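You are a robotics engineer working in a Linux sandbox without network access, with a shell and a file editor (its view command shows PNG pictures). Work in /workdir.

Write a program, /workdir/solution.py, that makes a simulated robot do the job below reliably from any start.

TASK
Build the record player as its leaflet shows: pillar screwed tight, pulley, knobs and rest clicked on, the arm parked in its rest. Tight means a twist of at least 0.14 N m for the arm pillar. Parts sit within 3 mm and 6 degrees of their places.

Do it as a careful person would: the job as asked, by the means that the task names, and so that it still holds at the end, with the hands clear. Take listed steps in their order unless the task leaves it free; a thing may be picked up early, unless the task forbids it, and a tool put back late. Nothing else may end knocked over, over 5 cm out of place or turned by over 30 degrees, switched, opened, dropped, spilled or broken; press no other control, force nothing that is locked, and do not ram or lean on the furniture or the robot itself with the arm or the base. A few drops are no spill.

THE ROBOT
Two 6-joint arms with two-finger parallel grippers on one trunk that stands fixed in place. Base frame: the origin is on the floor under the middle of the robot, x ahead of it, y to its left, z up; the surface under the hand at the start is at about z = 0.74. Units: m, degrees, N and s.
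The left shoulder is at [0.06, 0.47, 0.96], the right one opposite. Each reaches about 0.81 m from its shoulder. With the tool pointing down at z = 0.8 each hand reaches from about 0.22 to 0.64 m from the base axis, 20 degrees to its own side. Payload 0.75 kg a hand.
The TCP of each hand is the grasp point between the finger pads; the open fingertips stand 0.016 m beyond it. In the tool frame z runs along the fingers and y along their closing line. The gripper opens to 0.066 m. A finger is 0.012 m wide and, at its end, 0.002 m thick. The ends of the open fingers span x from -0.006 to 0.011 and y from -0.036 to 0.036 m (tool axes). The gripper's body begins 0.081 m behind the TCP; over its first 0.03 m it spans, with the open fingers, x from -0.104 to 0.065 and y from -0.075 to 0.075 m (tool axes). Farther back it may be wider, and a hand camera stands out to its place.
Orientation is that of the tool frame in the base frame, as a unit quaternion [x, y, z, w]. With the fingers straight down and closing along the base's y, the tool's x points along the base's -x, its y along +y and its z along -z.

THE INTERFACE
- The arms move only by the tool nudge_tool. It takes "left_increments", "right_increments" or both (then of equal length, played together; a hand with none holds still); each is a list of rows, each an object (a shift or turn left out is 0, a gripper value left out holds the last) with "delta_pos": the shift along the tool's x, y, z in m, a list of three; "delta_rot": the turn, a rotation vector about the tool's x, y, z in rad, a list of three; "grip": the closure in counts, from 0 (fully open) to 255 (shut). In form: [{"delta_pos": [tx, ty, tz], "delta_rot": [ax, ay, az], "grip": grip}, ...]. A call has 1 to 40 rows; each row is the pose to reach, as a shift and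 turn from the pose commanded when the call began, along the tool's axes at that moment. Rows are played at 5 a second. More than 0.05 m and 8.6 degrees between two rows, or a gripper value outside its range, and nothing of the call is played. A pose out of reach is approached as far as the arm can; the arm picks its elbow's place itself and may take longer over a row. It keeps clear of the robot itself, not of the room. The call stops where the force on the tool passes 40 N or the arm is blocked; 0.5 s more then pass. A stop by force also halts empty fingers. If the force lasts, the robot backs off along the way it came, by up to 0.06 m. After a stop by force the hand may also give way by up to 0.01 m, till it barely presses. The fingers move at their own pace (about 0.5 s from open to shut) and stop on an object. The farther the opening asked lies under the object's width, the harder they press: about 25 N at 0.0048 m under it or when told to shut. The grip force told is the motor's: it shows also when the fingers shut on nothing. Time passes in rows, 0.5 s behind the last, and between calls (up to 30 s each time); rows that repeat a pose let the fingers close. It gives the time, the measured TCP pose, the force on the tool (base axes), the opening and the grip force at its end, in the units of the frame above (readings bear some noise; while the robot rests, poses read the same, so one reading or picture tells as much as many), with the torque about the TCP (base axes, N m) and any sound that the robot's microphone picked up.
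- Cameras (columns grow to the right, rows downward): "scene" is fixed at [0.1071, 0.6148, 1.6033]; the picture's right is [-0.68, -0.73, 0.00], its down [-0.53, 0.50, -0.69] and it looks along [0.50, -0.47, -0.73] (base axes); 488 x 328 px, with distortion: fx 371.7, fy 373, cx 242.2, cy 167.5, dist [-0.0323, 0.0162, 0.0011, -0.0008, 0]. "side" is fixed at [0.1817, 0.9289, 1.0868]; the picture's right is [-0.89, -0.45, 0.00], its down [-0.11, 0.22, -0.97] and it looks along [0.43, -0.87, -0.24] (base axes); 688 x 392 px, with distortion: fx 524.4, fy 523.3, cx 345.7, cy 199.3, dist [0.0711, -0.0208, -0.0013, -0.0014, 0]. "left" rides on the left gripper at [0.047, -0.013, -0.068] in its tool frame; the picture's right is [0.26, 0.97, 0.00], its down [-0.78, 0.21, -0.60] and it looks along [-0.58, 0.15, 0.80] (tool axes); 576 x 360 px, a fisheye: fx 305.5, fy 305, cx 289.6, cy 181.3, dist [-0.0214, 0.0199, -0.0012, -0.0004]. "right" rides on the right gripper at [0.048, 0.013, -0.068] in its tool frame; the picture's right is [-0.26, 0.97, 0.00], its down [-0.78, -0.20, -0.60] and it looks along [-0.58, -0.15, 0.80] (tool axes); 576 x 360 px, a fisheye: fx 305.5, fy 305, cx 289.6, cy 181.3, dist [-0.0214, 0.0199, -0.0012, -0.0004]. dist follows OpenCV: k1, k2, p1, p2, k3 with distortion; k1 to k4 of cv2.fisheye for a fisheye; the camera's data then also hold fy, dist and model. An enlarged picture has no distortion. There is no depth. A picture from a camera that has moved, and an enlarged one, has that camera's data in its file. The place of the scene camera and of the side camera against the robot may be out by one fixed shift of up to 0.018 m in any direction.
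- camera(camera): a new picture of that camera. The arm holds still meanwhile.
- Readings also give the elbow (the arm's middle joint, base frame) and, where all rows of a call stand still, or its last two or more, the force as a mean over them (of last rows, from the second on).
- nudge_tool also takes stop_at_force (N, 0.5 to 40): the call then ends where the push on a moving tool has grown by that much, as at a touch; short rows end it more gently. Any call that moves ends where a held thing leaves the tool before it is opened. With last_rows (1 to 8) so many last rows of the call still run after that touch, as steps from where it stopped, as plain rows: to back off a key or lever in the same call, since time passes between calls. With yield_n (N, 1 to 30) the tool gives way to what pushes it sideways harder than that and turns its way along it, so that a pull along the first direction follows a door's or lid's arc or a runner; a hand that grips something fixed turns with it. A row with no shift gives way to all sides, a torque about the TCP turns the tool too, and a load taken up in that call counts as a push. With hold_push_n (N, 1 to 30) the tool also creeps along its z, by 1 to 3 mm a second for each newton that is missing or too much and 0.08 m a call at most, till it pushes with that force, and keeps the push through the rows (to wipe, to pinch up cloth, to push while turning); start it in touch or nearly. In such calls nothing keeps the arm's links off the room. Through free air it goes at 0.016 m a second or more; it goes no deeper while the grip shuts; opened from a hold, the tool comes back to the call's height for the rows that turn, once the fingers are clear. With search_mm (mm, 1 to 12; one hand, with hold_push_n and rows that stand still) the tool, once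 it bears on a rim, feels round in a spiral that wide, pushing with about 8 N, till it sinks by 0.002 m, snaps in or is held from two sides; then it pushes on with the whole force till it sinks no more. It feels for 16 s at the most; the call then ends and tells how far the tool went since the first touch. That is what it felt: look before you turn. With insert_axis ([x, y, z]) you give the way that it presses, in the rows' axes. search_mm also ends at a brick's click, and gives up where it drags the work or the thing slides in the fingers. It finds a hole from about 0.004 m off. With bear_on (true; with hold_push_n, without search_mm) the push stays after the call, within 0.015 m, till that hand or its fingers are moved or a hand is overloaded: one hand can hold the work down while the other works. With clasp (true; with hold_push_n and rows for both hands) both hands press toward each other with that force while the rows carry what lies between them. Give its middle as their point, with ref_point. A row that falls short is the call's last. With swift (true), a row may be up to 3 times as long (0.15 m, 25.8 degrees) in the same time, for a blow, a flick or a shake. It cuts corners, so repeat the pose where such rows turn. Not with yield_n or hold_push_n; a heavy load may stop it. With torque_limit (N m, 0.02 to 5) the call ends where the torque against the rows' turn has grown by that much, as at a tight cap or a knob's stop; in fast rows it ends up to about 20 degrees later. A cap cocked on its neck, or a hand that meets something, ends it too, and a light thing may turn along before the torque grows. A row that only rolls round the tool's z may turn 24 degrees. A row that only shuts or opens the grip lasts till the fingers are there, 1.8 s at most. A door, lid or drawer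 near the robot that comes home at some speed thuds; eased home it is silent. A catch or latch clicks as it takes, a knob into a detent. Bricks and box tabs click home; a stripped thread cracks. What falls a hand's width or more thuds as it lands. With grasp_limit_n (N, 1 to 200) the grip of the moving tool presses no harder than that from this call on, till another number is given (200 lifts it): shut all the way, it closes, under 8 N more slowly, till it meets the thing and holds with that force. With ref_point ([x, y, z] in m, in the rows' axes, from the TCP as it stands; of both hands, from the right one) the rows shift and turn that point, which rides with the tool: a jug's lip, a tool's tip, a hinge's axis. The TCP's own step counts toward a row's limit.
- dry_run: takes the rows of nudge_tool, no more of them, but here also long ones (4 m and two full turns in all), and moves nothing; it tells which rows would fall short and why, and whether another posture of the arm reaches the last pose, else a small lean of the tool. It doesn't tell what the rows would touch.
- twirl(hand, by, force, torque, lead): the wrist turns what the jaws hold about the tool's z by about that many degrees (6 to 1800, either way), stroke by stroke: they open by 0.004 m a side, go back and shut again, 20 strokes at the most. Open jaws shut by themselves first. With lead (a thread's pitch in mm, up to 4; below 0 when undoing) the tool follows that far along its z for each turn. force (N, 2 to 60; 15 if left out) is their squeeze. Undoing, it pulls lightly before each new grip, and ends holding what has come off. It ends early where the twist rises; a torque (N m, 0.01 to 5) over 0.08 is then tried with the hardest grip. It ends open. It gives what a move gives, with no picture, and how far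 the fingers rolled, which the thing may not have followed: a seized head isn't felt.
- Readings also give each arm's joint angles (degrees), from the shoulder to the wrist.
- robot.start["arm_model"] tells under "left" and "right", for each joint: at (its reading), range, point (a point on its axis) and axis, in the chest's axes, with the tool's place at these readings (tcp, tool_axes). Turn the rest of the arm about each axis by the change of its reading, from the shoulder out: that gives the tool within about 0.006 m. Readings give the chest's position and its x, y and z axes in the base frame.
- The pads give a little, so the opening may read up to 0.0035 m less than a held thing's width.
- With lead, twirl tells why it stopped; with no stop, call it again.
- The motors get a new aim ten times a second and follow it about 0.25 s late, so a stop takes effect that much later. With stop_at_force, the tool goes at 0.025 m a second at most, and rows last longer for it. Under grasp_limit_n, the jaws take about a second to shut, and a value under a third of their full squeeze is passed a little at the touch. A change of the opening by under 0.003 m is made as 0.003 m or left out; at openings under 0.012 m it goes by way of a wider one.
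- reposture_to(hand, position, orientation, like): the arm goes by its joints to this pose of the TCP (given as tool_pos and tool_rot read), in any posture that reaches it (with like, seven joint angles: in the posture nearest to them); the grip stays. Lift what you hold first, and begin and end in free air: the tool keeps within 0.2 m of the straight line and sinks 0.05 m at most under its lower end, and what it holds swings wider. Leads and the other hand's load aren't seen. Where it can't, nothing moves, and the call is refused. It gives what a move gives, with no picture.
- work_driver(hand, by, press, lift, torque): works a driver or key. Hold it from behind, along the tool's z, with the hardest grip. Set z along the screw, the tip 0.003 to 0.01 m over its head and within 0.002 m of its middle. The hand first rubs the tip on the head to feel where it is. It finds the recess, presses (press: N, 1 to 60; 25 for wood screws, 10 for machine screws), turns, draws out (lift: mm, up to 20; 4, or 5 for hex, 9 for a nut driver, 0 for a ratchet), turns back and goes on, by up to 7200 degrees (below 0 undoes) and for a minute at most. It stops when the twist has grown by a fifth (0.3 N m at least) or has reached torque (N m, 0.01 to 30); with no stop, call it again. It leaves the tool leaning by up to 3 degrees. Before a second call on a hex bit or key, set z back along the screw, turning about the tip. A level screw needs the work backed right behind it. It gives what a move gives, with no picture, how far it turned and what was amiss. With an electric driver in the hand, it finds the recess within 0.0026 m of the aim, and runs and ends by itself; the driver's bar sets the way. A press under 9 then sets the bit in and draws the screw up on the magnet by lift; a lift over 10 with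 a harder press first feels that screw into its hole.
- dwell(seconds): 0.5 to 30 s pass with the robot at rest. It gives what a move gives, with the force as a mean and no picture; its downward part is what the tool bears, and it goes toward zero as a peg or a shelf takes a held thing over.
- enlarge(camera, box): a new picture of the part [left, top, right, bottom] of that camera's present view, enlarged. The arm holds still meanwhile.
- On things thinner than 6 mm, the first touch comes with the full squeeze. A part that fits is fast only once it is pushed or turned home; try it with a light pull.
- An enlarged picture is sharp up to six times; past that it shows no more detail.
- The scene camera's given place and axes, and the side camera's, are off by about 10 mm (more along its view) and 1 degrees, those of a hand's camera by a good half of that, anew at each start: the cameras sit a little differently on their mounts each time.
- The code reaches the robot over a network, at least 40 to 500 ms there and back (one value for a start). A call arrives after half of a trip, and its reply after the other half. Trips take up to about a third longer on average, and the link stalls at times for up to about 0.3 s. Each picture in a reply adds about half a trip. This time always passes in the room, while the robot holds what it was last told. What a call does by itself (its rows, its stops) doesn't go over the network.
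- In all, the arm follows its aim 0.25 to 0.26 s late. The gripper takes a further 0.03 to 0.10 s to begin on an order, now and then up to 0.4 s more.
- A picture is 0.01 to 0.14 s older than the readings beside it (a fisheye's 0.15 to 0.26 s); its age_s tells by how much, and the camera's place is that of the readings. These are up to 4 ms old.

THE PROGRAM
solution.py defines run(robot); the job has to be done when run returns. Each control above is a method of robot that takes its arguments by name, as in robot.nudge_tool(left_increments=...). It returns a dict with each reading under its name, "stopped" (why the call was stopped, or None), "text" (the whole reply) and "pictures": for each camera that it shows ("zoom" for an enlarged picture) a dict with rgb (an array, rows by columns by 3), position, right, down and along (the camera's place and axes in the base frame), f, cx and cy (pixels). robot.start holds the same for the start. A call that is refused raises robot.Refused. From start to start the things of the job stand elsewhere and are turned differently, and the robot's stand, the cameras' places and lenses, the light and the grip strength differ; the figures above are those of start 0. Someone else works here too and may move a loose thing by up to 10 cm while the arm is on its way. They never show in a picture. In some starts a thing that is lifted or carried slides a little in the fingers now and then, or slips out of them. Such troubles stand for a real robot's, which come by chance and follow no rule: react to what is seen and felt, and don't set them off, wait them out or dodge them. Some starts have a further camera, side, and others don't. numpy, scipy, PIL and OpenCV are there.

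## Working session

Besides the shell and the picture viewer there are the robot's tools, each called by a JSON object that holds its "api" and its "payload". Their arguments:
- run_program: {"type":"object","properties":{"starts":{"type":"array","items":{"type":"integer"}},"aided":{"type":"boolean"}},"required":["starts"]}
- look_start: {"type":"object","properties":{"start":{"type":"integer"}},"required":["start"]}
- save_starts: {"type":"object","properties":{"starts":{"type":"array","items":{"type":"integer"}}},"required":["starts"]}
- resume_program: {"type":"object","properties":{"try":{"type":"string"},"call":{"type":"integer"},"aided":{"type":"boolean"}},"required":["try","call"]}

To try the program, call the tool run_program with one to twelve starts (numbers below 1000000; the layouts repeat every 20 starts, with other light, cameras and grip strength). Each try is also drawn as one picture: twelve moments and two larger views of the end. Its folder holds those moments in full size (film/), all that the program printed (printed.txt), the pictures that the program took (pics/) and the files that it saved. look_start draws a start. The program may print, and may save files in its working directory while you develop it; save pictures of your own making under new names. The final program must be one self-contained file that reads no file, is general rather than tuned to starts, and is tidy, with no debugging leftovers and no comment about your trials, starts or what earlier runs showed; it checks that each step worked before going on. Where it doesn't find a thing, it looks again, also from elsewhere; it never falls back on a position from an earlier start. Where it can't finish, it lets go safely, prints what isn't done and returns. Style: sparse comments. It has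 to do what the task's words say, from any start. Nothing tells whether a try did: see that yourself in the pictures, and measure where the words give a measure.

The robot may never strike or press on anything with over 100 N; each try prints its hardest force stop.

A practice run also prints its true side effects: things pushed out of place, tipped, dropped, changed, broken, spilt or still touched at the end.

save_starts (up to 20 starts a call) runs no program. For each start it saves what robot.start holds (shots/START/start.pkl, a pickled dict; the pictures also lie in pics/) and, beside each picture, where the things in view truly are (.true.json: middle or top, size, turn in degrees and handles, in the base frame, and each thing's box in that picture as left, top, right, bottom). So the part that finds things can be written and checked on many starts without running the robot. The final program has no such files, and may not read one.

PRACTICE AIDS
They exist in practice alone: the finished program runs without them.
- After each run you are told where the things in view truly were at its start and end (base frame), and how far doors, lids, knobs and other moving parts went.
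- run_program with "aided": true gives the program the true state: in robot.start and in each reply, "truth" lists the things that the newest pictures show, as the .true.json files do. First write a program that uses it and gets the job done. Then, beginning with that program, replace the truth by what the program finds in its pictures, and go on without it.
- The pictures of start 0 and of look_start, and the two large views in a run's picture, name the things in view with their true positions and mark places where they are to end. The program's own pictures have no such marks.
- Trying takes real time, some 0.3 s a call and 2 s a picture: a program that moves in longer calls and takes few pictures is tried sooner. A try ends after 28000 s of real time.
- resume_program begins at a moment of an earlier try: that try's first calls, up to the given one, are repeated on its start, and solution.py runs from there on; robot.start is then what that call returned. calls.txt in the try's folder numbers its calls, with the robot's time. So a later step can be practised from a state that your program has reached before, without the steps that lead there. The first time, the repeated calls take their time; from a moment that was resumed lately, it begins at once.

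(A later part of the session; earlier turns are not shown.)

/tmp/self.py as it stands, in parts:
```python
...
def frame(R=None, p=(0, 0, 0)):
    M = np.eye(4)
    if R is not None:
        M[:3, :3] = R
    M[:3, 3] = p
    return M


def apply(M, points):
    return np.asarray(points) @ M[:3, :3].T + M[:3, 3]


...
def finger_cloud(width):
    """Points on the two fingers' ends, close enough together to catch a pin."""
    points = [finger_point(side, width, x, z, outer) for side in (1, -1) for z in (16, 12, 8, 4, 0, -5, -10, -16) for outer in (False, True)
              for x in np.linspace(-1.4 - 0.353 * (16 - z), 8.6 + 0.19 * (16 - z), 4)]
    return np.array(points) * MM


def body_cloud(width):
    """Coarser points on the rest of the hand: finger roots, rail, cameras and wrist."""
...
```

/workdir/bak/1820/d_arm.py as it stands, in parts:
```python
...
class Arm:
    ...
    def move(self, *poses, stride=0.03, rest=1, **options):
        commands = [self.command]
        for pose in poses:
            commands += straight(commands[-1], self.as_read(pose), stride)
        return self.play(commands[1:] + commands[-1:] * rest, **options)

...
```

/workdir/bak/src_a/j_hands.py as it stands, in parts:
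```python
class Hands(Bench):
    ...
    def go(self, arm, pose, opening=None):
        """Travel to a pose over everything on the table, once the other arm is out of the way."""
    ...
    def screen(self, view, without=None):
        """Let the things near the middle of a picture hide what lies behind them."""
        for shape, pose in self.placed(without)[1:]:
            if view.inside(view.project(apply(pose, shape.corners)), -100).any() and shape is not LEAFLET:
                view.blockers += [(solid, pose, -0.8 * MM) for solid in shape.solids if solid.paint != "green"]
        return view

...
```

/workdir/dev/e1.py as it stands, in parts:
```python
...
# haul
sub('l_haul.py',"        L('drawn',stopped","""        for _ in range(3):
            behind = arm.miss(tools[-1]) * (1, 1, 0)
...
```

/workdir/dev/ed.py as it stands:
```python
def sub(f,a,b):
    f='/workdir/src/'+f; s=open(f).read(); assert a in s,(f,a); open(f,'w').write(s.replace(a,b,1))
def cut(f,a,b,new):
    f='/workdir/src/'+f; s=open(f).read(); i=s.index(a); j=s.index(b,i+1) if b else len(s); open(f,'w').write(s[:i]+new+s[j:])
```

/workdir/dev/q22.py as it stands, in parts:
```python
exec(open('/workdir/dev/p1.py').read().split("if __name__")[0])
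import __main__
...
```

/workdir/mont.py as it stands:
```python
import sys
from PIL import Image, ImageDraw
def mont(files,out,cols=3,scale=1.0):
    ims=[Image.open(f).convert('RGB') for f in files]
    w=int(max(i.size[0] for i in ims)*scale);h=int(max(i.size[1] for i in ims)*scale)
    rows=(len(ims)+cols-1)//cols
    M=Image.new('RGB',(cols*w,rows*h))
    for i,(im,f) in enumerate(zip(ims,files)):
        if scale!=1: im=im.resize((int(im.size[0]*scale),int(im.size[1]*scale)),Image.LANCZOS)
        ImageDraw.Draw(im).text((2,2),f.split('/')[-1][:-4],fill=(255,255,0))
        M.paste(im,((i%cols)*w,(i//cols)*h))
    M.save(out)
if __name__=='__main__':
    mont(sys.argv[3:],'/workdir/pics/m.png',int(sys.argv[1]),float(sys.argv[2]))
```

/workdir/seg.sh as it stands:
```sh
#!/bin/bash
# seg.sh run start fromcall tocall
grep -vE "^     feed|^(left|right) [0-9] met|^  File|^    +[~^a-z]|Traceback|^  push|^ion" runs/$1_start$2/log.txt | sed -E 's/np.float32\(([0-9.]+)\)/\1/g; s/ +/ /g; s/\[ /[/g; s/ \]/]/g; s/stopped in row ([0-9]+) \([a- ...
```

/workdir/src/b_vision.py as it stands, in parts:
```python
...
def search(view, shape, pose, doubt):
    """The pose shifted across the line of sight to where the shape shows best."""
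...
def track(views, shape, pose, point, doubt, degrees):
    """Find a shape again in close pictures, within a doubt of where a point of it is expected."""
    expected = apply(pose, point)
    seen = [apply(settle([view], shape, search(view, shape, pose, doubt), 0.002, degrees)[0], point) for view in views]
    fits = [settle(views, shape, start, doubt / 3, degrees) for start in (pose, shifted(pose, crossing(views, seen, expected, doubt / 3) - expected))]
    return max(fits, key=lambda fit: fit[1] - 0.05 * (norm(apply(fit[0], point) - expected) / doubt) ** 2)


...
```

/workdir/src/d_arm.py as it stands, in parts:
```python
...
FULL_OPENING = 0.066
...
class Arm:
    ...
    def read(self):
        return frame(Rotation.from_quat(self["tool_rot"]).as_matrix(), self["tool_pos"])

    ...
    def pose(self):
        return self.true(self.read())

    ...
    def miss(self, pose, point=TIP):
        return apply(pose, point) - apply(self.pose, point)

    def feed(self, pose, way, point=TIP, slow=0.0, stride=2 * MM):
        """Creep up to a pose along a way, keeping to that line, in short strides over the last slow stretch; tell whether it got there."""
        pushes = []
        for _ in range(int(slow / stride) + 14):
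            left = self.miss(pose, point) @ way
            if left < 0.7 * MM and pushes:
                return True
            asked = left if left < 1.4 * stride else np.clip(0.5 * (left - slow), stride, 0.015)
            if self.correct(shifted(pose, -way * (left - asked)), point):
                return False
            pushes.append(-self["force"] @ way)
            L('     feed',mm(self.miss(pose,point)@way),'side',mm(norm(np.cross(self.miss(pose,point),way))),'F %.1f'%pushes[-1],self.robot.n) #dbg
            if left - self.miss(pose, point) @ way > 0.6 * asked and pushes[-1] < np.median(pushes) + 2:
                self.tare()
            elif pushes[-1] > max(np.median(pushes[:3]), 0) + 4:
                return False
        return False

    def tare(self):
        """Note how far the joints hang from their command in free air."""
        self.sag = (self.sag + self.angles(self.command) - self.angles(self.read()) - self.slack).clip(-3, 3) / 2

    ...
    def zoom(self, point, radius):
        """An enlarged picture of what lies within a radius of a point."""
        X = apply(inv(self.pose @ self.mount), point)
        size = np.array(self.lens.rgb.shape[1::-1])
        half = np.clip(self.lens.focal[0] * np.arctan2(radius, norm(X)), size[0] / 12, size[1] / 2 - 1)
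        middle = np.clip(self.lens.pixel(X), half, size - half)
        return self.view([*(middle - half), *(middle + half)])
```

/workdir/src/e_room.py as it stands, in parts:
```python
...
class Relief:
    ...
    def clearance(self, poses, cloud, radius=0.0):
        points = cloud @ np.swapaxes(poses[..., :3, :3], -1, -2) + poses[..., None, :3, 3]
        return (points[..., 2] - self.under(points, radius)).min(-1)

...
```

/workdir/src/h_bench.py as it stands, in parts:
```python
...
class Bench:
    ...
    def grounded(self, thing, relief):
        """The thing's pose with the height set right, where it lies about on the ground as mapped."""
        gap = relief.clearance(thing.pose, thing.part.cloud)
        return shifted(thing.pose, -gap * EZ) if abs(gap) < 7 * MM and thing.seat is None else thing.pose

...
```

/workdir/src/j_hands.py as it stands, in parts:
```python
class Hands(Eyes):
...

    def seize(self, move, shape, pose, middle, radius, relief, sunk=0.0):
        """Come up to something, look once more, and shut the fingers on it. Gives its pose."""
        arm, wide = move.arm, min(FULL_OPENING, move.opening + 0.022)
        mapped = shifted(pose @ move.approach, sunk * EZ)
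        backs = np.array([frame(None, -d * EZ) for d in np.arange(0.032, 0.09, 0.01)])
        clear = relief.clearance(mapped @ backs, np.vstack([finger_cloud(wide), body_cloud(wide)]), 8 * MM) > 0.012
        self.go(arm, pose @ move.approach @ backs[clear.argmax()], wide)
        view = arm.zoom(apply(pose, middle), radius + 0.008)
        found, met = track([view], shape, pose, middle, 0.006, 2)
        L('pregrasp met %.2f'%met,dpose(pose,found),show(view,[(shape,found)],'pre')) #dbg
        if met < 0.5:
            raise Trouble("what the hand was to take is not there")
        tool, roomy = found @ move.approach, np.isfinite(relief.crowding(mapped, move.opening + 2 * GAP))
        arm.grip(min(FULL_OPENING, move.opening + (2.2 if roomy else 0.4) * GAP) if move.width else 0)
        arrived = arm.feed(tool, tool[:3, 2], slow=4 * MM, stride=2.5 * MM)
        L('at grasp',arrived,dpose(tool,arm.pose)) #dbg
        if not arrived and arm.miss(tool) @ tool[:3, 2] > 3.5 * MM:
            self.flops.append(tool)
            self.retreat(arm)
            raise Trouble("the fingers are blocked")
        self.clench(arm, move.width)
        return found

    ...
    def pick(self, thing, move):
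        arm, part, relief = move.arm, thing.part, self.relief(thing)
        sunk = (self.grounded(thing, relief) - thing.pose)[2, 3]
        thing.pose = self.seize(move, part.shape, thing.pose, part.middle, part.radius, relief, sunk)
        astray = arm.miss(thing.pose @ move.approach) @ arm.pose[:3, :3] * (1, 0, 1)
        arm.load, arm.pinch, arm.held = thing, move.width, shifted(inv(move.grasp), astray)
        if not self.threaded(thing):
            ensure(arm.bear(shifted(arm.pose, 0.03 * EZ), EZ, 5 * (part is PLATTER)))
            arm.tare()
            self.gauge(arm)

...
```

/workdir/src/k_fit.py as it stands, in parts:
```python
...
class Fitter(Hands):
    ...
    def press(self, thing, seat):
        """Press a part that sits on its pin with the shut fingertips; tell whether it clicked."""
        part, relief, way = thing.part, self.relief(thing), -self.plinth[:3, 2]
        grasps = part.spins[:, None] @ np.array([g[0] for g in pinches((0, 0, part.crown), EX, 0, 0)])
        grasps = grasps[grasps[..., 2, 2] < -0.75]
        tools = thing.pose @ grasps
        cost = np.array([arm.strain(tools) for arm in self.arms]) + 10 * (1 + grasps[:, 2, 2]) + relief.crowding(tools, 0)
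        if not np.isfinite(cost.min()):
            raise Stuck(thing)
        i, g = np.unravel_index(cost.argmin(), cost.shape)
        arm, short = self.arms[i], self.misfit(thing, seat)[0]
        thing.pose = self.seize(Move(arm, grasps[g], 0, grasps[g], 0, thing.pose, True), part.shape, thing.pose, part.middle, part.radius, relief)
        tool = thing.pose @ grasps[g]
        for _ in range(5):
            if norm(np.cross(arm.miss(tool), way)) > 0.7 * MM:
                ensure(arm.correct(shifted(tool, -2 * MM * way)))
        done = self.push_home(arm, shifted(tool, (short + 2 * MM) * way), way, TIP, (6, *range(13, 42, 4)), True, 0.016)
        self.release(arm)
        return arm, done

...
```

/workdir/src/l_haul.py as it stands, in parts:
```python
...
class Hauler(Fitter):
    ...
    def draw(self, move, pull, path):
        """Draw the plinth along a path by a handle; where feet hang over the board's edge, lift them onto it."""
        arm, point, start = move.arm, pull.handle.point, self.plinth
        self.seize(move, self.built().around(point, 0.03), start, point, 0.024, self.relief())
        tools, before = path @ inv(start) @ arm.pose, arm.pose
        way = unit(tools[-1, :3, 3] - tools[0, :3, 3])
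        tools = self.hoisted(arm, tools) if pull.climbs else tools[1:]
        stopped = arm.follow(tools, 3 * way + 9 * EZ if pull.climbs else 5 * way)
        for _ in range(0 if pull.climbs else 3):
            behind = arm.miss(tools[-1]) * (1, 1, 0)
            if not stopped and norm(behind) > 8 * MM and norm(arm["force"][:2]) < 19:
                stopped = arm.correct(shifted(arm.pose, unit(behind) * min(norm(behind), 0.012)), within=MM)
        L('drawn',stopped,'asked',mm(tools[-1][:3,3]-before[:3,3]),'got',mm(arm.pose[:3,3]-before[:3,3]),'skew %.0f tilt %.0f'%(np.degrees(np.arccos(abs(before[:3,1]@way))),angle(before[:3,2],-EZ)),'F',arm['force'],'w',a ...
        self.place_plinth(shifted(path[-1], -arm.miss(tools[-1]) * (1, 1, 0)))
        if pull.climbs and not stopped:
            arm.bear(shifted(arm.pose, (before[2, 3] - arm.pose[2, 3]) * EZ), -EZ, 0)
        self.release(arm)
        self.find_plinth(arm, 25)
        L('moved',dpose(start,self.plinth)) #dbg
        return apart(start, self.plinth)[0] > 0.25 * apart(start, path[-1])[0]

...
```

```bash
cd /workdir; ./seg.sh 035 212 749 1335 | grep -vE "stirred|^plinth met" | sed -E 's/ T \[.*\] w/ w/; s/heard: snap//' | cut -c1-125
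```

```text
== CK STEP 7 tone arm call 749 t 1252
locate balance weight 0.89 [3.1 3.3 -4.] [-1. 0.4 -0.] [126, 127]
plan balance weight right goal cost 0.0 0.3 0.0 w23/31 tilt 7 17
pregrasp met 0.91 [-0.1 -0.1 -0.3] [-0.1 -0.2 0.] 128
at grasp True [0.6 0.3 0.5] [-0.3 -0.4 0.1]
held met 0.84 [-0.2 -0.1 0.5] [-0. 0.3 0.1] w 0.0225 129
== CK picked call 766 t 1281
held met 0.86 [0. 0. 0.1] [0. 0.3 0.1] w 0.0225 130
aim met 0.92 [0.3 0. 0.2] [-0. 0.3 -0.1] [0.4 -0. -0.] [132, 133]
 fed left 34.2 side [0.1 -0.8 3.3] ang 1.6 F [7.1 4.1 -1.6] w 0.0225 776
 fed left 27.4 side [-0.1 1.6 0.5] ang 1.4 F [10. 4.4 -2.2] w 0.0225 787
 fed left 25.6 side [-0. 0.5 -0.3] ang 0.9 F [12.6 3.6 -0.9] w 0.0225 803
== CK entered call 804 t 1336
locate balance weight 0.54 [14.4 50.4 29.9] [1.2 -14.4 165.4] [134, 135]
!! TROUBLE 8 the balance weight is no longer there call 818 _eyes.py", line 241, in locate
== CK trouble call 818 t 1363
find plinth met 0.68 [0.4 -0.5 0.2] [0.3 -0.2 -0.5] 136
brass [('ight', 0.86, 1)]
 found balance weight [596.4 -153.6 761.] tilt 0 0.86 137
locate balance weight 0.89 [-0.6 0.4 1.7] [1. 0.8 0.] [138, 139]
locate tone arm 0.73 [5.5 -17.7 -0.5] [0.5 -9.3 -4.6] [140, 141]
SEAT tone arm short -0.2 beside 17.8 10.4 deg [5.8 -17.8 0.4]
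locate tone arm 0.74 [0.5 -1.4 2.3] [0.4 -0.7 -0.] [143, 144]
plan tone arm right goal cost 0.1 0.0 0.0 w22/30 tilt 10 0
pregrasp met 0.80 [-0. 0.2 -0.9] [0.1 -0.3 -0.1] 145
at grasp True [-0.7 -0.1 1.2] [0.7 1.1 -0.]
held met 0.87 [-0.8 -0.2 0.5] [-0.1 -9. 1.7] w 0.0204 146
== CK picked call 851 t 1427
held met 0.88 [-0.1 0. 0.3] [-0.3 -0.4 0.1] w 0.0204 147
aim met 0.77 [0.4 0.2 -1.1] [-0.1 0.4 -1.1] [-0. 0. 0.] [149, 150]
 fed left 13.1 side [2.8 2.6 -0.] ang 0.2 F [-12.4 -7.6 14.4] w 0.0207 865
 fed left 10.0 side [-0.6 1.5 -0.] ang 0.9 F [-7.2 -4.4 21.7] w 0.0204 875
 fed left 6.5 side [1.4 -1.1 0.] ang 0.7 F [-2.4 -2.2 20.9] w 0.021 884
== CK entered call 884 t 1480
locate tone arm 0.42 [-9.5 -6. -31.4] [0.5 -93.6 -10.8] [151, 152]
!! TROUBLE 7 the tone arm is no longer there call 901 _eyes.py", line 241, in locate
== CK trouble call 901 t 1509
find plinth met 0.78 [0.2 0.3 1.] [-0.1 -0.2 -0.1] 153
grey [(' arm', 0.68, 2), (' arm', 0.51, 1)]
 found tone arm [468. -145.2 801.8] tilt 85 0.68 154
locate tone arm 0.74 [-9. 0.2 8.5] [-0. 84.9 0.3] [155, 156]
locate tone arm 0.75 [0.1 -0.1 -0.2] [-0. -0.1 -0.] [157, 158]
plan tone arm right stage [0.536 -0.165 0.827] z0 cost 4.4 0.5 1.6 w22/42 tilt 12 15
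pregrasp met 0.75 [-0.1 -0.8 0.6] [0.3 -0.2 0.] 159
at grasp True [-0.3 0.8 0.3] [1. 0.1 0.2]
held met 0.52 [-4. -0.2 0.5] [-0.5 -3.5 0.6] w 0.0204 160
held met 0.48 [1. -0.1 -0.4] [0.4 6.8 0.2] w 0.0204 161
aim met 0.84 [0.1 -0. -0.7] [0. 0.1 -0.7] [0. 0. 0.] [163, 164]
 fed left 8.8 side [1.1 -0.2 0.] ang 0.3 F [-3.3 -1.6 -0.2] w 0.0204 942
== CK entered call 942 t 1583
== CK staged call 953 t 1601
locate tone arm 0.73 [5.6 -2.4 16.9] [31.2 -167.5 -30.4] [165, 166]
plan tone arm right stage [0.474 -0.427 0.761] z90 cost 2.5 1.7 6.7 w8/16 tilt 57 38
pregrasp met 0.80 [0.4 -1.4 2.] [0.6 0.5 -0.6] 167
at grasp True [-0.2 -0.1 0.7] [0.3 -0.6 -0.1]
held met 0.88 [-0.6 -0.2 -0.2] [-0.1 0.8 0.4] w 0.0066 168
held met 0.84 [-0. 0. 0.1] [0.2 0.4 -0.] w 0.0066 169
== CK staged call 984 t 1658
locate tone arm 0.79 [-0.1 0.2 -0.4] [0.1 -0.6 -0.5] [170, 171]
plan tone arm right stage [0.535 -0.166 0.826] z0 cost 1.8 1.8 1.6 w8/16 tilt 45 46
pregrasp met 0.83 [0.1 -0.9 -0.2] [-0.2 -0.6 0.4] 172
at grasp False [0.2 -1.3 -1.4] [0.4 -0. 0.6]
held met 0.87 [-0.7 -0.1 -0.4] [-0.3 0.6 0.2] w 0.0066 173
held met 0.86 [0. 0. -0.1] [-0. -0.3 -0.2] w 0.0066 174
aim met 0.76 [0.1 0.4 -0.6] [-0.4 0.2 -0.6] [0. 0. 0.] [176, 177]
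 fed left 8.5 side [-0.8 0.3 -0.] ang 0.3 F [-1.9 -1.9 1.] w 0.0066 1016
== CK entered call 1016 t 1703
== CK staged call 1026 t 1715
locate tone arm 0.78 [-1.6 -2. 1.2] [4.8 -1.5 -2.5] [178, 179]
plan tone arm right goal cost 0.0 0.1 0.0 w22/30 tilt 5 0
pregrasp met 0.85 [0.5 0.5 -0.4] [0.2 0.5 0.] 180
at grasp True [0.6 0.3 2.2] [0.1 -0.3 0.1]
held met 0.92 [-0.5 -0.1 0.5] [-1. 1.3 0.7] w 0.0207 181
== CK picked call 1043 t 1742
held met 0.91 [-0.1 -0.1 0.2] [0.1 0. 0.] w 0.0207 182
aim met 0.81 [0. -0. -0.4] [0. 0. -0.4] [0. 0. 0.] [184, 185]
 fed left 7.9 side [-0.2 0.5 -0.] ang 0.3 F [-2.2 -1.4 -0.5] w 0.0207 1059
== CK entered call 1059 t 1757
locate tone arm 0.74 [-0.6 0.5 -1.] [-0.1 0.8 -0.1] [186, 187]
SEAT tone arm short -1.2 beside 1.5 0.8 deg [-0.7 1.3 -1.1]
== CK STEP 7 tone arm call 1072 t 1772
locate balance weight 0.89 [-0.1 0.2 0.] [0.2 -0.1 0.] [189, 190]
!! TROUBLE 8 there is no way to take the balance weight call 1076 h_bench.py", line 160, in plan
== CK trouble call 1076 t 1786
find plinth met 0.76 [-0.5 -0.2 0.6] [-0.1 -0.1 0.1] 191
locate tone arm 0.73 [-0.2 1.4 -1.9] [0.1 0.9 -0.2] [192, 193]
SEAT tone arm short -0.9 beside 1.3 0.7 deg [-0.6 1.1 -0.9]
PULL 8 gain 25.4 [-39.8 5. 26.] right [-35.7 -0.] 6 deg [] 
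pregrasp met 0.84 [-1.5 0.8 -0.6] [-0.1 0.5 0.] 195
at grasp True [0.6 0.5 0.6] [-0. 0.1 -0.1]
drawn None asked [-40.4 -0. 0.] got [-34.9 -1. 0.4] skew 4 tilt 8 F [13.5 6.9 -5.2] w 0.0369 1097
find plinth met 0.78 [1.4 5.4 0.6] [0.1 -0.1 4.4] 196
moved [-0.6 -24.7 0.7] [0.1 -0.1 10.6]
== CK drawn call 1102 t 1830
PULL 8 gain 17.7 [-39.8 5. 26.] right [-26.8 0.5] 5 deg [] 
pregrasp met 0.87 [-1.2 0.5 -1.3] [-0.1 0.7 0.] 197
at grasp True [0.6 -0.8 0.8] [-0.1 0.6 0.2]
drawn None asked [-30.4 0. 0.] got [-31.3 4.2 0.2] skew 0 tilt 0 F [10.5 8.4 -4.6] w 0.0375 1115
find plinth met 0.76 [1.2 7.1 0.2] [0. 0.1 5.] 198
moved [-11.2 -18.3 0.3] [0. 0.1 9.6]
== CK drawn call 1120 t 1854
PULL 8 gain 18.5 [-39.8 5. 26.] right [-14.3 26.2] 1 deg [] 
pregrasp met 0.84 [-0.2 0.9 -1.1] [0.4 0.3 -0.2] 199
at grasp True [-0.3 1.3 0.8] [-0. 0.1 0.1]
drawn None asked [-15. 26.1 0.] got [1.7 9.2 -0.1] skew 6 tilt 0 F [-5.2 -21.4 4.4] w 0.0372 1132
find plinth met 0.77 [0.5 -1.8 -0.1] [-0. 0. -1.4] 200
moved [-6.9 4.1 -0.1] [-0. 0. -0.4]
== CK drawn call 1137 t 1878
PULL 8 gain 20.4 [-39.8 5. 26.] right [-25.9 -6.7] 5 deg [] 
pregrasp met 0.88 [-0.9 0.9 -1.4] [-0.1 0.6 -0.] 201
at grasp True [0.6 -0.7 -0.7] [-0.3 0. 0.1]
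drawn None asked [-29.3 -7.8 0.] got [-35.8 -3.5 1.1] skew 6 tilt 0 F [4.2 11.5 -6.] w 0.0372 1153
find plinth met 0.76 [-0.2 8.9 -0.1] [0. 0. 6.6] 202
moved [-12.1 -21.6 0.] [0.1 0. 11.2]
== CK drawn call 1158 t 1905
locate balance weight 0.90 [0.3 -0.1 0.2] [-0.3 0.4 -0.] [203, 204]
plan balance weight right stage [0.367 -0.325 0.761] z90 cost 1.0 1.0 4.1 w23/31 tilt 45 45
pregrasp met 0.91 [0.3 -0.4 -1.1] [0.5 -1.4 0.] 205
at grasp True [0.3 0.4 0.1] [1. -0.3 0.2]
held met 0.79 [0.5 -0. 0.4] [0.2 2.2 -0.2] w 0.0225 206
held met 0.76 [-0. 0. -0.1] [-0.2 0.2 0.2] w 0.0225 207
== CK staged call 1185 t 1952
locate balance weight 0.91 [0.1 0.7 -1.5] [1.2 -0.4 0.] [208, 209]
plan balance weight right goal cost 0.2 0.4 0.0 w23/31 tilt 15 21
pregrasp met 0.90 [0.6 0.2 -0.1] [0.3 -0.3 -0.] 210
at grasp True [-1.8 2. -0.6] [-0.7 0.2 -0.]
held met 0.90 [-0.3 -0.2 1.] [0.1 -0.7 0.3] w 0.0225 211
== CK picked call 1202 t 1977
held met 0.88 [0. -0. 0.1] [0.1 0.2 0.2] w 0.0225 212
aim met 0.90 [-0.2 0.3 -0.] [-0. 0. -0.2] [0.3 -0. 0.5] [214, 215]
 fed left 25.6 side [0.2 -0.3 -2.3] ang 3.0 F [7.8 6. -0.8] w 0.0225 1217
== CK entered call 1217 t 1992
locate balance weight 0.72 [0.8 22.2 -1.3] [-10.6 -1. 164.7] [216, 217]
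find plinth met 0.71 [-1.1 -5.4 0.4] [0.2 0.2 -2.6] 219
SEAT balance weight short 0.3 beside 29.5 10.6 deg [-9.6 0.4 -27.2]
!! TROUBLE 8 the balance weight is not home call 1237 rc/k_fit.py", line 223, in fit
== CK trouble call 1237 t 2036
find plinth met 0.71 [-0. -0. 0.1] [0. -0.1 -0.] 220
locate tone arm 0.77 [0.8 -6.9 11.6] [9.4 3.5 -0.6] [221, 222]
SEAT tone arm short 5.8 beside 7.0 10.2 deg [0.8 -7. 12.5]
locate tone arm 0.76 [0.1 -0.2 0.4] [-0. -0.1 -0.] [224, 225]
plan tone arm right goal cost 0.0 0.0 0.0 w22/30 tilt 10 0
pregrasp met 0.89 [0.2 0.1 -0.5] [0.2 0.2 0.1] 226
at grasp True [2. 0.9 2.3] [-0.2 0.3 0.2]
held met 0.85 [-0.3 -0.2 0.4] [-0.1 -0.3 -0.7] w 0.0204 227
== CK picked call 1263 t 2079
held met 0.88 [-0.2 0. 0.3] [-0. -0.3 -0.2] w 0.0204 228
aim met 0.80 [0.1 0.1 -0.4] [-0.1 0.1 -0.3] [0.1 0.1 0.] [230, 231]
 fed left 7.5 side [-0. 0.4 -0.] ang 0.4 F [1.5 3.3 0.8] w 0.0204 1279
== CK entered call 1279 t 2093
locate tone arm 0.73 [-0.6 -0.8 1.] [0.4 -0.3 0.] [232, 233]
SEAT tone arm short 0.6 beside 1.1 0.6 deg [-0.3 -1. 1.]
== CK STEP 7 tone arm call 1293 t 2110
locate balance weight 0.89 [0.5 -0.6 -1.1] [-0.1 -0.4 -0.] [235, 236]
plan balance weight right goal cost 3.7 0.6 0.0 w23/42 tilt 27 22
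pregrasp met 0.35 [-0.1 -1. -0.] [0.3 0.6 0.] 237
!! TROUBLE 8 what the hand was to take is not there call 1299 j_hands.py", line 15, in seize
== CK trouble call 1299 t 2127
find plinth met 0.76 [-0.3 0.3 0.3] [0.2 -0. -0.1] 238
red [('head', 0.81, 2), ('head', 0.41, 1)]
 found pickup head [403.7 -283.7 761.3] tilt 3 0.81 239
brass [('ight', 0.83, 1), ('ight', 0.43, 1), ('ight', 0.42, 1)]
 found balance weight [502.8 -94.9 806.1] tilt 86 0.83 240
locate balance weight 0.89 [1.6 3. -1.7] [4. -1.7 -0.] [241, 242]
locate tone arm 0.73 [0.2 -1.2 0.4] [0.3 -0.1 -0.2] [243, 244]
SEAT tone arm short 0.4 beside 1.2 0.6 deg [-0.1 -1.1 0.8]
locate balance weight 0.88 [0.2 0.4 -0.] [0. -0. -0.] [246, 247]
plan balance weight right goal cost 3.7 0.6 0.0 w23/42 tilt 27 22
pregrasp met 0.34 [-0.2 -1.2 -0.6] [-0.1 0.5 -0.] 248
!! TROUBLE 8 what the hand was to take is not there call 1335 j_hands.py", line 15, in seize
== CK trouble call 1335 t 2203
```

```bash
cd /workdir; R=runs/035_start212; python mont.py 3 0.8 $R/v_132.jpg $R/v_133.jpg $R/v_130.jpg $R/v_214.jpg $R/v_216.jpg $R/v_237.jpg; awk '/^== CK picked call 766/{p=1} /^locate/{p=0} p' $R/log.txt | sed -E 's/ +/ /g; s/\[ /[/g; s/ T \[.*\] w/ w/; s/heard: snap//' | cut -c1-110 | tail -n +5;  awk '/^== CK picked call 1202/{p=1} /^locate/{p=0} p' $R/log.txt | sed -E 's/ +/ /g; s/\[ /[/g; s/ T \[.*\] w/ w/; s/heard: snap//' | cut -c1-110 | tail -n +7
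```

```text
plinth met 0.74 (0.74 0.74) [0.1 -0.4 0.8] [-0.4 0.1 0.1] [131]
aim met 0.92 [0.3 0. 0.2] [-0. 0.3 -0.1] [0.4 -0. -0. ] [132, 133]
 feed go [-0.9 -0.4 -3.1] [-0. -0.1 0.2] [0.005 -0.791 0.475 -0.677 -0.386 1.5 ]
 feed 12.9 side 4.8 F -0.7 775
 feed 9.6 side 3.4 F 7.4 776
 fed left 34.2 side [0.1 -0.8 3.3] ang 1.6 F [7.1 4.1 -1.6] w 0.0225 776
 stirred left 28.8 side [0.4 -5.6 3.4] ang 1.0 F [2.8 2. -1.6] w 0.0225 777
 stirred left 26.8 side [-0.1 0.7 -0.2] ang 0.3 F [3.3 -0.7 -3.3] w 0.0225 778
 feed 11.9 side 0.4 F 2.5 780
 feed 10.4 side 0.6 F 5.1 781
 feed 9.2 side 1.8 F 7.1 782
 feed 7.2 side 0.5 F 7.2 783
 feed 4.5 side 1.2 F 6.7 784
 feed 4.1 side 1.5 F 7.1 785
 feed 2.8 side 1.3 F 8.8 786
 feed 2.8 side 1.7 F 10.3 787
 fed left 27.4 side [-0.1 1.6 0.5] ang 1.4 F [10. 4.4 -2.2] w 0.0225 787
 stirred left 26.9 side [-0.1 1.4 -0.8] ang 0.2 F [7.4 1.5 -1.4] w 0.0225 788
 stirred left 25.7 side [0.2 -2.5 -4.3] ang 0.7 F [9.7 3. 0. ] w 0.0225 789
 feed 11.8 side 1.2 F 3.7 791
 feed 10.0 side 1.6 F 7.4 792
 feed 9.2 side 0.6 F 7.0 793
 feed 5.5 side 1.5 F -0.0 794
 feed 4.9 side 0.7 F 7.4 795
 feed 2.5 side 2.2 F 7.5 796
 feed 1.6 side 1.9 F 10.0 797
 feed 1.5 side 2.1 F 10.4 798
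 feed 1.2 side 3.1 F 3.2 799
 feed 1.3 side 2.7 F 9.5 800
 feed 1.2 side 2.8 F 8.0 801
 feed 1.2 side 1.9 F 10.9 802
 feed 1.0 side 1.7 F 12.8 803
 fed left 25.6 side [-0. 0.5 -0.3] ang 0.9 F [12.6 3.6 -0.9] w 0.0225 803
 stirred left 25.3 side [0. -0. -1.7] ang 0.3 F [3.6 0.5 -2.3] w 0.0225 804
== CK entered call 804 t 1336 cpu 137 mem 626
 push 2 left 25.1 side [-0.1 1. -3.5] ang 0.7 F [12.6 3.8 -1.2] w 0.0225 805
 push 4 left 24.6 side [-0.1 1.3 -3.6] ang 0.8 F [8.8 2.7 -1.9] w 0.0225 806
 push 6 left 9.4 side [0.9 -11.5 -2. ] ang 1.9 F [2. 0.3 -1.3] w 0.0225 807
 push 6 left -2.8 side [0.5 -6.1 0.5] ang 1.6 F [3.1 0.8 -1.3] w 0.0225 808
 push 6 left -3.2 side [0.5 -6.2 0.2] ang 1.9 F [8.9 2.6 -3.6] w 0.0225 809
 feed go [-0.8 1.7 -5.4] [-0.9 -0.3 -0.2] [0.227 -0.74 0.294 -0.554 -0.457 1.489]
 feed go [-0.8 1.1 -1.7] [0.2 -0. -0.3] [0.244 -0.387 -0.033 -0.674 -0.14 1.5 ]
 feed go [0.8 -1. -2.2] [0.2 -0.4 0. ] [-0.364 -0.893 0.358 0.413 -0.113 -0.689]
 feed 14.3 side 2.9 F 0.4 1211
 feed 12.4 side 1.1 F 5.1 1212
 feed 11.8 side 0.9 F 4.5 1213
 feed 9.0 side 3.1 F 4.7 1214
 feed 5.8 side 3.5 F 5.3 1215
 feed 3.5 side 2.7 F 7.6 1216
 feed 1.0 side 2.4 F 9.8 1217
 fed left 25.6 side [0.2 -0.3 -2.3] ang 3.0 F [7.8 6. -0.8] w 0.0225 1217
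== CK entered call 1217 t 1992 cpu 253 mem 626
 push 2 left 22.0 side [-0.1 0.1 -0.3] ang 0.8 F [7.8 6. -1.3] w 0.0225 1218
 push 2 left 21.1 side [0.2 -0.3 -2.3] ang 0.7 F [11.4 8.2 -0.9] w 0.0225 1219
 push 4 left 18.2 side [0.1 -0.1 -2.8] ang 0.7 F [11.5 9.1 -1.1] w 0.0225 1220
 push 4 left 16.6 side [-0. 0.1 -2.6] ang 0.9 F [12.6 8.2 -0.6] w 0.0225 1221
 push 4 left 15.1 side [-0.1 0.2 -3.1] ang 0.9 F [9.6 8.1 -1.2] w 0.0225 1222
 push 4 left 14.3 side [-0.4 0.6 -3.5] ang 0.7 F [12.3 9.5 -0.3] w 0.0225 1223
 push 6 left 10.9 side [-0.6 0.9 -5.3] ang 0.6 F [4.9 2.7 -0.6] w 0.0225 1224
 push 6 left 5.6 side [0.6 -0.8 -4.3] ang 0.5 F [2.1 1. -1.9] w 0.0225 1225
 push 6 left -5.9 side [1.3 -1.9 5.2] ang 2.1 F [2.5 1.4 -1.9] w 0.0225 1226
 feed go [0.4 0.7 -0.9] [0. -0.2 0.1] [-0.258 -0.594 0.092 0.338 0.069 -0.309]
 feed go [-0.8 0.5 1.1] [-0. -0.4 0.2] [-0.305 -0.796 0.356 0.435 -0.147 -0.445]
```

View /workdir/pics/m.png

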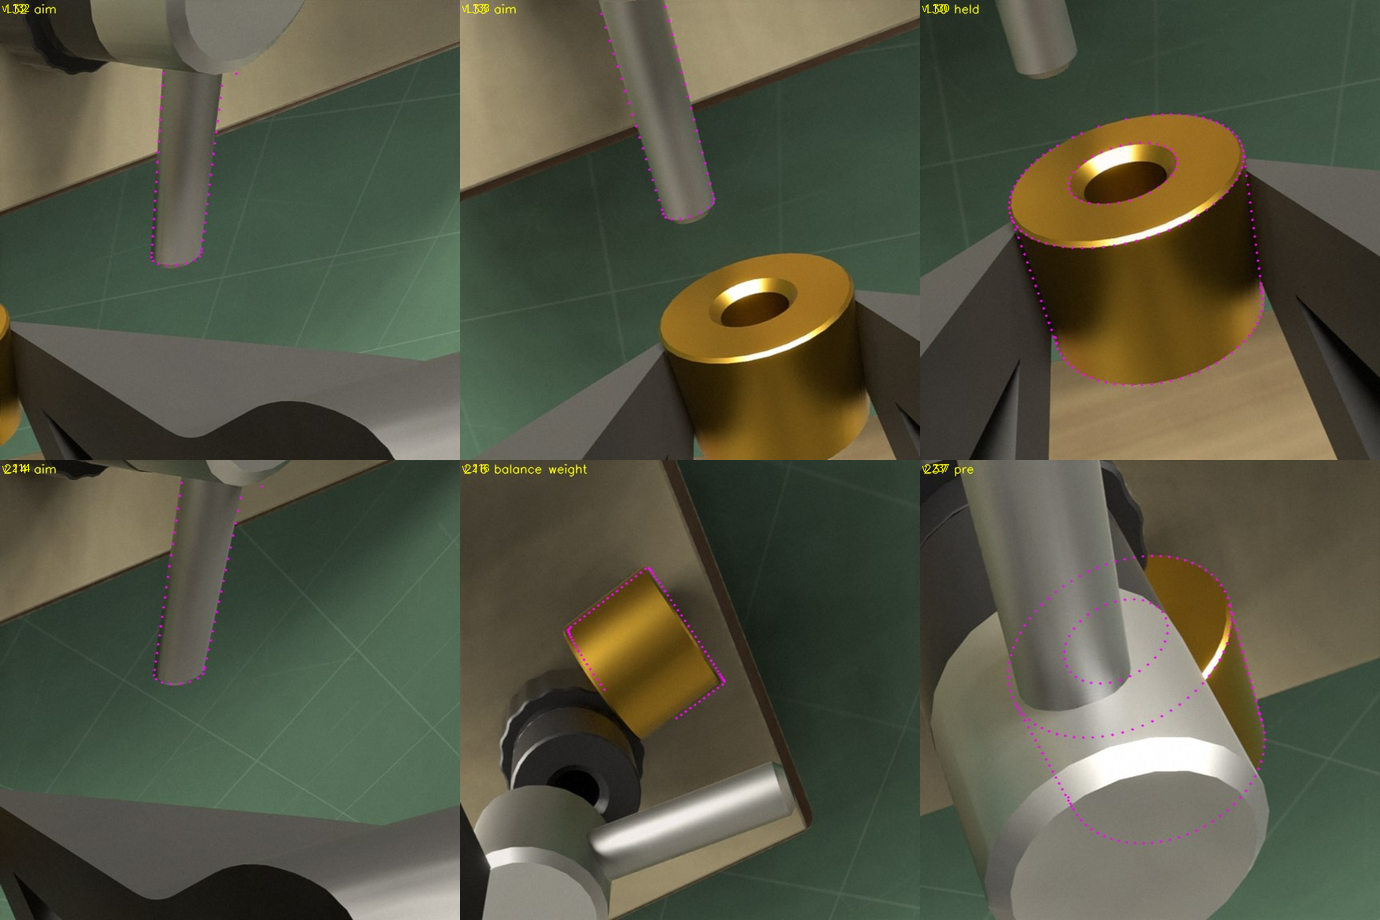

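```bash
cd /workdir; cat > dev/slides.py <<'EOF'
import sys,glob,re,numpy as np
which=sys.argv[1]
for d in sorted(sum([glob.glob(f'/workdir/runs/{r}_start*') for r in sys.argv[2:]],[])):
    try: lines=open(d+'/log.txt').read().splitlines()
    except: continue
    cur=[];part='';fed=[];plan=''
    for l in lines+['x']:
        if l.startswith('plan '): part=l.split()[1]; fed=[]; plan=l
        if l.startswith('  fed'): fed.append(l)
        if l.startswith('  push'): cur.append(l)
        elif cur and not l.startswith('     feed'):
            if part==which:
                M=[re.search(r'push (\d+) left (\S+) side \[(.*?)\] ang (\S+) F \[(.*?)\].* w (\S+)',c) for c in cur]
                S=np.array([[float(x) for x in m[3].split()] for m in M]); F=np.array([[float(x) for x in m[5].split()] for m in M])
                k=np.linalg.norm(F[:,:2],axis=1).argmax()
                print(d[-12:].replace('_start','_'),'R' if 'right' in plan else 'L','feds',len(fed),'n',len(M),'to %s N'%M[-1][1],'left',M[-1][2],'z %.1f..%.1f'%(S[:,2].min(),S[:,2].max()),'xy %.1f'%np.linalg.norm(S[:,:2],axis=1).max(),'F',F[k].round())
            cur=[]
EOF
python dev/slides.py balance 032 034 035; python dev/slides.py pickup 034 035
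```

```text
032_145 R feds 1 n 7 to 6 N left -0.8 z -1.2..0.3 xy 1.6 F [ 3. 12. -3.]
032_150 R feds 1 n 9 to 6 N left -1.5 z -1.2..0.1 xy 2.1 F [13.  4. -3.]
032_151 L feds 1 n 8 to 6 N left -2.2 z -2.1..0.0 xy 0.9 F [14. -4. -3.]
032_152 R feds 1 n 8 to 4 N left -4.4 z -5.1..-0.4 xy 2.6 F [ 8.  5. -0.]
032_163 R feds 1 n 7 to 4 N left -3.6 z -2.1..-0.1 xy 2.4 F [ 9.  3. -2.]
032_177 R feds 1 n 10 to 6 N left -1.8 z -2.2..-0.6 xy 1.1 F [10.  3. -3.]
032_178 R feds 1 n 8 to 6 N left -1.1 z -1.5..-0.4 xy 1.9 F [11.  2. -4.]
034_181 R feds 1 n 7 to 6 N left -1.7 z -3.1..-2.0 xy 1.4 F [ -4. -11.   0.]
034_184 R feds 1 n 9 to 6 N left -3.3 z -1.9..-0.7 xy 1.5 F [ 9.  3. -1.]
034_185 R feds 1 n 8 to 6 N left -1.9 z -1.4..-0.5 xy 1.7 F [ 4. 12. -4.]
034_186 L feds 1 n 6 to 6 N left -0.8 z -4.1..-2.1 xy 1.5 F [-4.  9.  0.]
034_187 R feds 1 n 7 to 6 N left -3.8 z -2.3..-1.3 xy 1.4 F [-2. -5.  0.]
034_188 R feds 1 n 9 to 6 N left -2.3 z -0.6..0.1 xy 1.6 F [ 4. 11. -2.]
034_189 L feds 1 n 5 to 6 N left 1.2 z -3.0..-1.8 xy 1.1 F [-4.  6.  1.]
034_191 L feds 1 n 8 to 6 N left -1.7 z -2.1..0.5 xy 0.7 F [ 9.  0. -0.]
035_192 R feds 3 n 10 to 6 N left -1.9 z -1.3..0.5 xy 1.8 F [ 3.  8. -2.]
035_193 R feds 1 n 8 to 6 N left -2.1 z -2.0..-1.3 xy 0.5 F [ -5. -12.   2.]
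035_197 R feds 1 n 15 to 6 N left -1.4 z -2.2..-0.5 xy 1.7 F [ 1. 10. -3.]
035_198 R feds 1 n 10 to 6 N left -1.9 z -3.6..-0.5 xy 1.3 F [12.  2. -1.]
035_199 R feds 1 n 8 to 6 N left -1.7 z -2.4..-1.3 xy 3.6 F [ 5. -4.  3.]
035_212 R feds 3 n 5 to 6 N left -3.2 z -3.6..0.5 xy 11.5 F [13.  4. -1.]
035_212 R feds 1 n 9 to 6 N left -5.9 z -5.3..5.2 xy 2.3 F [12. 10. -0.]
035_217 R feds 1 n 9 to 6 N left -0.9 z -0.9..0.3 xy 0.8 F [ 2. 12. -2.]
035_219 R feds 1 n 5 to 6 N left -1.2 z -4.9..-3.0 xy 1.4 F [ 0. -7.  0.]
034_181 R feds 1 n 5 to 6 N left -0.2 z -1.8..1.3 xy 1.5 F [ 2. 11. -2.]
034_184 R feds 1 n 5 to 6 N left 1.0 z -2.2..-1.3 xy 1.9 F [-8. -1. -0.]
034_185 R feds 1 n 5 to 6 N left -1.1 z -5.7..-5.4 xy 1.4 F [-4. -6. -1.]
034_186 L feds 1 n 4 to 6 N left -0.0 z -0.6..0.7 xy 1.8 F [  5. -10.  -1.]
034_187 R feds 1 n 6 to 6 N left 1.1 z -3.2..-0.8 xy 1.8 F [ 2. 12. -1.]
034_188 R feds 1 n 5 to 6 N left -0.8 z -2.2..-1.0 xy 1.9 F [ -4. -10.   0.]
034_189 R feds 1 n 6 to 6 N left -1.5 z -3.8..-1.4 xy 1.3 F [-2. -8.  1.]
034_191 L feds 1 n 5 to 6 N left -1.2 z -1.6..-1.2 xy 1.9 F [-9.  1. -0.]
035_192 R feds 1 n 4 to 6 N left 0.2 z -1.4..-0.7 xy 2.0 F [-2. -7.  1.]
035_193 R feds 1 n 6 to 6 N left 0.3 z -1.5..1.1 xy 0.9 F [ 4. 11. -0.]
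035_197 R feds 1 n 5 to 6 N left 0.9 z -2.8..-2.2 xy 1.5 F [-2. -9.  1.]
035_198 R feds 1 n 5 to 6 N left -1.1 z -2.1..-0.3 xy 1.3 F [-11.  -3.   0.]
035_199 R feds 1 n 5 to 6 N left -0.3 z -0.3..0.9 xy 0.6 F [ 0.  8. -1.]
035_217 R feds 1 n 6 to 9 N left 0.0 z -2.1..0.3 xy 2.4 F [ -2. -14.   1.]
035_219 R feds 1 n 5 to 6 N left -0.2 z -0.5..1.8 xy 1.2 F [ 2.  9. -2.]
```

```bash
cd /workdir; cat > /tmp/e.py <<'EOF'
import sys; sys.path.insert(0,'/workdir/dev')
from ed import *
sub('d_arm.py','''            if left - self.miss(pose, point) @ way > 0.6 * asked and pushes[-1] < np.median(pushes) + 2:
                self.tare()
            elif pushes[-1] > max(np.median(pushes[:3]), 0) + 4:
''','''            moved = left - self.miss(pose, point) @ way > 0.6 * asked
            if moved and pushes[-1] < np.median(pushes) + 2:
                self.tare()
            elif pushes[-1] > max(np.median(pushes[:3]), 0) + (9 if moved else 4):
''')
cut('j_hands.py','    def seize(','        L(\'pregrasp','''    def seize(self, move, shape, pose, middle, radius, thing=None):
        """Come up to a thing or a handle, look once more, and shut the fingers on it. Gives its pose."""
        arm, wide, relief = move.arm, min(FULL_OPENING, move.opening + 0.022), self.relief(thing)
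        mapped = (pose if thing is None or not move.width else self.grounded(thing, relief)) @ move.approach
        backs = np.array([frame(None, -d * EZ) for d in np.arange(0.032, 0.09, 0.01)])
        clear = relief.clearance(mapped @ backs, np.vstack([finger_cloud(wide), body_cloud(wide)]), 8 * MM) > 0.012
        self.go(arm, pose @ move.approach @ backs[clear.argmax()], wide)
        view = arm.zoom(apply(pose, middle), radius + 0.008)
        found, met = track([view if thing is None else self.screen(view, thing)], shape, pose, middle, 0.006, 2)
''')
sub('j_hands.py','''        if met < 0.5:
''','''        if met < 0.5:
            self.flops.append(mapped)
''')
sub('j_hands.py','''        arm, part, relief = move.arm, thing.part, self.relief(thing)
        sunk = (self.grounded(thing, relief) - thing.pose)[2, 3]
        thing.pose = self.seize(move, part.shape, thing.pose, part.middle, part.radius, relief, sunk)
''','''        arm, part = move.arm, thing.part
        thing.pose = self.seize(move, part.shape, thing.pose, part.middle, part.radius, thing)
''')
sub('k_fit.py','part.middle, part.radius, relief)','part.middle, part.radius, thing)')
sub('l_haul.py','start, point, 0.024, self.relief())','start, point, 0.024)')
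EOF
python /tmp/e.py; grep -n "def track" -A16 src/b_vision.py; grep -n "def refine" -A42 src/b_vision.py; ./seg.sh 035 197 0 330 | grep -E "^PULL|^drawn|^moved|TROUBLE|^plan|^at grasp F" | cut -c1-135 | head -50
```

```text
330:def track(views, shape, pose, point, doubt, degrees):
331-    """Find a shape again in close pictures, within a doubt of where a point of it is expected."""
332-    expected = apply(pose, point)
333-    seen = [apply(settle([view], shape, search(view, shape, pose, doubt), 0.002, degrees)[0], point) for view in views]
334-    fits = [settle(views, shape, start, doubt / 3, degrees) for start in (pose, shifted(pose, crossing(views, seen, expected, doubt / 3) - expected))]
335-    return max(fits, key=lambda fit: fit[1] - 0.05 * (norm(apply(fit[0], point) - expected) / doubt) ** 2)
336-
337-
338-def on_level(eye, points, level):
339-    """Where the lines of sight through these points meet a level."""
340-    return eye + (points - eye) * (level - eye[2]) / (points[..., 2:] - eye[2])
341-
342-
343-def chart(view, paints, centre, half, cell):
344-    """The paints of a picture, laid on a level square round a point."""
345-    x, y = np.meshgrid(*[np.arange(-half, half + 1) * cell] * 2)
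346-    uv = view.project(centre + np.dstack([x, y, 0 * x]))
280:def refine(views, shape, pose, reaches=(9, 6, 4, 3, 2), doubt=(0.05, 20), first=False, anchor=None):
281-    """Fit a shape's edges to the pictures', straying from the anchor by about doubt (m, degrees). Gives the pose and the share of edges met.
282-    Each of several pictures may slip a little, as the arm's readings are not exact."""
283-    anchor, slips = pose if anchor is None else anchor, np.zeros((len(views), 2))
284-    scales = np.array([view.focal[0] / norm(pose[:3, 3] - view.pose[:3, 3]) for view in views])
285-    prior = np.r_[np.broadcast_to(doubt[0], 3), np.radians(np.broadcast_to(doubt[1], 3)), np.repeat(scales, 2) * (0.6 * MM if len(views) > 1 else 1e-6)] ** -2.0
286-    for reach in reaches:
287-        found = []
288-        for k, view in enumerate(views):
289-            _, points, uv, normals = visible_edges(view, shape, pose)
290-            if len(points):
291-                grain = 0.1 * MM * view.focal[0] / norm(apply(pose, points) - view.pose[:3, 3], axis=1)
292-                worth = min(1, 40 / len(points)) / (grain ** 2 + (0.25 * reach) ** 2)
293-                J = np.c_[edge_jacobian(view, pose, points, uv, normals), np.kron(np.eye(len(views))[k], normals)]
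294-                found.append((*find_edges(view, uv + slips[k], normals, reach, first), worth, J))
295-        if not found:
296-            return pose, 0.0
297-        offsets, strength, worth, J = (np.concatenate(x) for x in zip(*found))
298-        x, pull = np.zeros(len(prior)), prior * np.r_[offset(pose, anchor), -slips.ravel()]
299-        for _ in range(5):
300-            weights = strength * worth / (1 + ((offsets - J @ x) / (0.35 * reach)) ** 2) ** 2
301-            x = np.linalg.solve(J.T @ (J * weights[:, None]) + np.diag(prior), J.T @ (weights * offsets) + pull)
302-        pose, slips = step(pose, x), slips + x[6:].reshape(-1, 2)
303-    return pose, float(np.mean(strength * np.exp(-((offsets - J @ x) / max(1, reach / 2)) ** 2 / 2)))
304-
305-
306-def search(view, shape, pose, doubt):
307-    """The pose shifted across the line of sight to where the shape shows best."""
308-    ray = pose[:3, 3] - view.pose[:3, 3]
309-    across = swing(view.pose[:3, 2], ray) @ view.pose[:3, :2]
310-    pixel = norm(ray) / view.focal[0]
311-    blur = 3 if doubt / pixel < 70 else 6
312-    shifts = grid(doubt, blur * pixel, across.T)
313-    score = scan(view, shape, pose, shifts, blur) * (1 - 0.15 * (norm(shifts, axis=1) / doubt) ** 2)
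314-    return shifted(pose, shifts[score.argmax()])
315-
316-
317-def crossing(views, points, fallback, doubt):
318-    """The point nearest the lines of sight to these points, kept within about a doubt of the fallback."""
319-    across = [np.eye(3) - np.outer(ray, ray) for ray in (unit(p - view.pose[:3, 3]) for view, p in zip(views, points))]
320-    weight = (0.3 * MM / doubt) ** 2
321-    return np.linalg.solve(sum(across) + weight * np.eye(3), sum(Q @ p for Q, p in zip(across, points)) + weight * fallback)
322-
PULL 0 gain 26.4 [-104.8 -75.8 0.] right [-32.5 21.5] -15 deg [] 
drawn None asked [-48.8 49.2 0.] got [-47.6 46.3 0.4] skew 2 tilt 7 F [9.2 -2.3 -1.6] w 0.0056 71
moved [-30.2 13.7 -0.3] [0. -0.1 -18.8]
PULL 0 gain 14.7 [30.1 -75.8 0.] right [-40.1 -15.8] -13 deg ['tone arm'] climbs
plan tone arm right goal cost 0.8 0.8 0.0 w8/16 tilt 5 4
PULL 0 gain 19.1 [30.1 -75.8 0.] right [-40.1 -15.8] -13 deg [] climbs
drawn STOP r4 the held thing left th asked [-46.8 -7.9 10.9] got [-8.3 5.6 9.5] skew 33 tilt 38 F [0.4 0.2 -1.3] w 0.0 118
moved [-0.1 -0. -0.1] [0. 0. 0.]
!! TROUBLE 0 the plinth does not follow call 122 l.py", line 166, in bring_near
PULL 0 gain 19.2 [30.1 -75.8 0.] right [-40.1 -15.8] -13 deg [] climbs
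drawn STOP r4 the held thing left th asked [-46.9 -7.8 10.9] got [-7.5 7.3 8.2] skew 33 tilt 38 F [-0.4 0.2 -1.] w 0.0 136
moved [-0.1 -0.3 -0.2] [-0. -0. -0.1]
!! TROUBLE 0 the plinth does not follow call 140 l.py", line 166, in bring_near
PULL 0 gain 19.1 [30.1 -75.8 0.] right [-40.1 -15.8] -13 deg [] climbs
at grasp False [2.3 1.4 0.7] [0.7 -0.1 0.1]
drawn STOP r5 the held thing left th asked [-47.3 -7.7 10.9] got [-14. 5.8 7.1] skew 33 tilt 38 F [-1.2 -0.7 -2.2] w 0.0 155
moved [-0.1 -0.7 0.3] [-0.1 -0. -0.1]
!! TROUBLE 0 the plinth does not follow call 159 l.py", line 166, in bring_near
PULL 0 gain 18.9 [30.1 -75.8 0.] right [-40.1 -15.8] -13 deg [] climbs
drawn STOP r4 the held thing left th asked [-47. -7.7 10.8] got [-10.6 7.2 8.8] skew 32 tilt 38 F [-0.7 -0.2 -1.6] w 0.0 174
moved [-0.1 -0.5 -0.] [-0. 0. -0.1]
!! TROUBLE 0 the plinth does not follow call 178 l.py", line 166, in bring_near
PULL 0 gain 18.4 [30.1 -75.8 0.] right [-40.1 -15.8] -13 deg [] climbs
drawn None asked [-47.6 -8.5 13.1] got [-44.6 -12.1 5.5] skew 32 tilt 31 F [22. 8.8 -9.6] w 0.0056 226
moved [-31.8 -25.2 -1.2] [0. 0.1 -4.]
PULL 0 gain 9.7 [80.3 -22.1 0.] right [-178.5 155.1] 12 deg ['arm rest', 'pillar'] climbs
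plan arm rest right stage [0.436 -0.121 0.757] z90 cost 0.0 0.1 4.8 w14/22 tilt 0 0
PULL 0 gain 9.9 [80.3 -22.1 0.] right [-178.5 155.1] 12 deg ['arm rest', 'pillar'] climbs
plan arm rest right goal cost 1.5 1.9 0.0 w14/22 tilt 52 38
PULL 0 gain 14.7 [80.3 -22.1 0.] right [-178.5 155.1] 12 deg ['pillar'] climbs
plan pillar left goal cost 0.0 0.0 0.0 w22/30 tilt 0 0
PULL 0 gain 19.7 [80.3 -22.1 0.] right [-178.5 155.1] 12 deg [] climbs
drawn STOP r5 the held thing left th asked [-34.2 36.3 10.3] got [-23. 33.4 15.8] skew 6 tilt 32 F [-4.6 -0.7 0.4] w 0.0 333
moved [0.3 -0.3 0.1] [-0.1 -0.1 0.1]
!! TROUBLE 0 the plinth does not follow call 337 l.py", line 166, in bring_near
```

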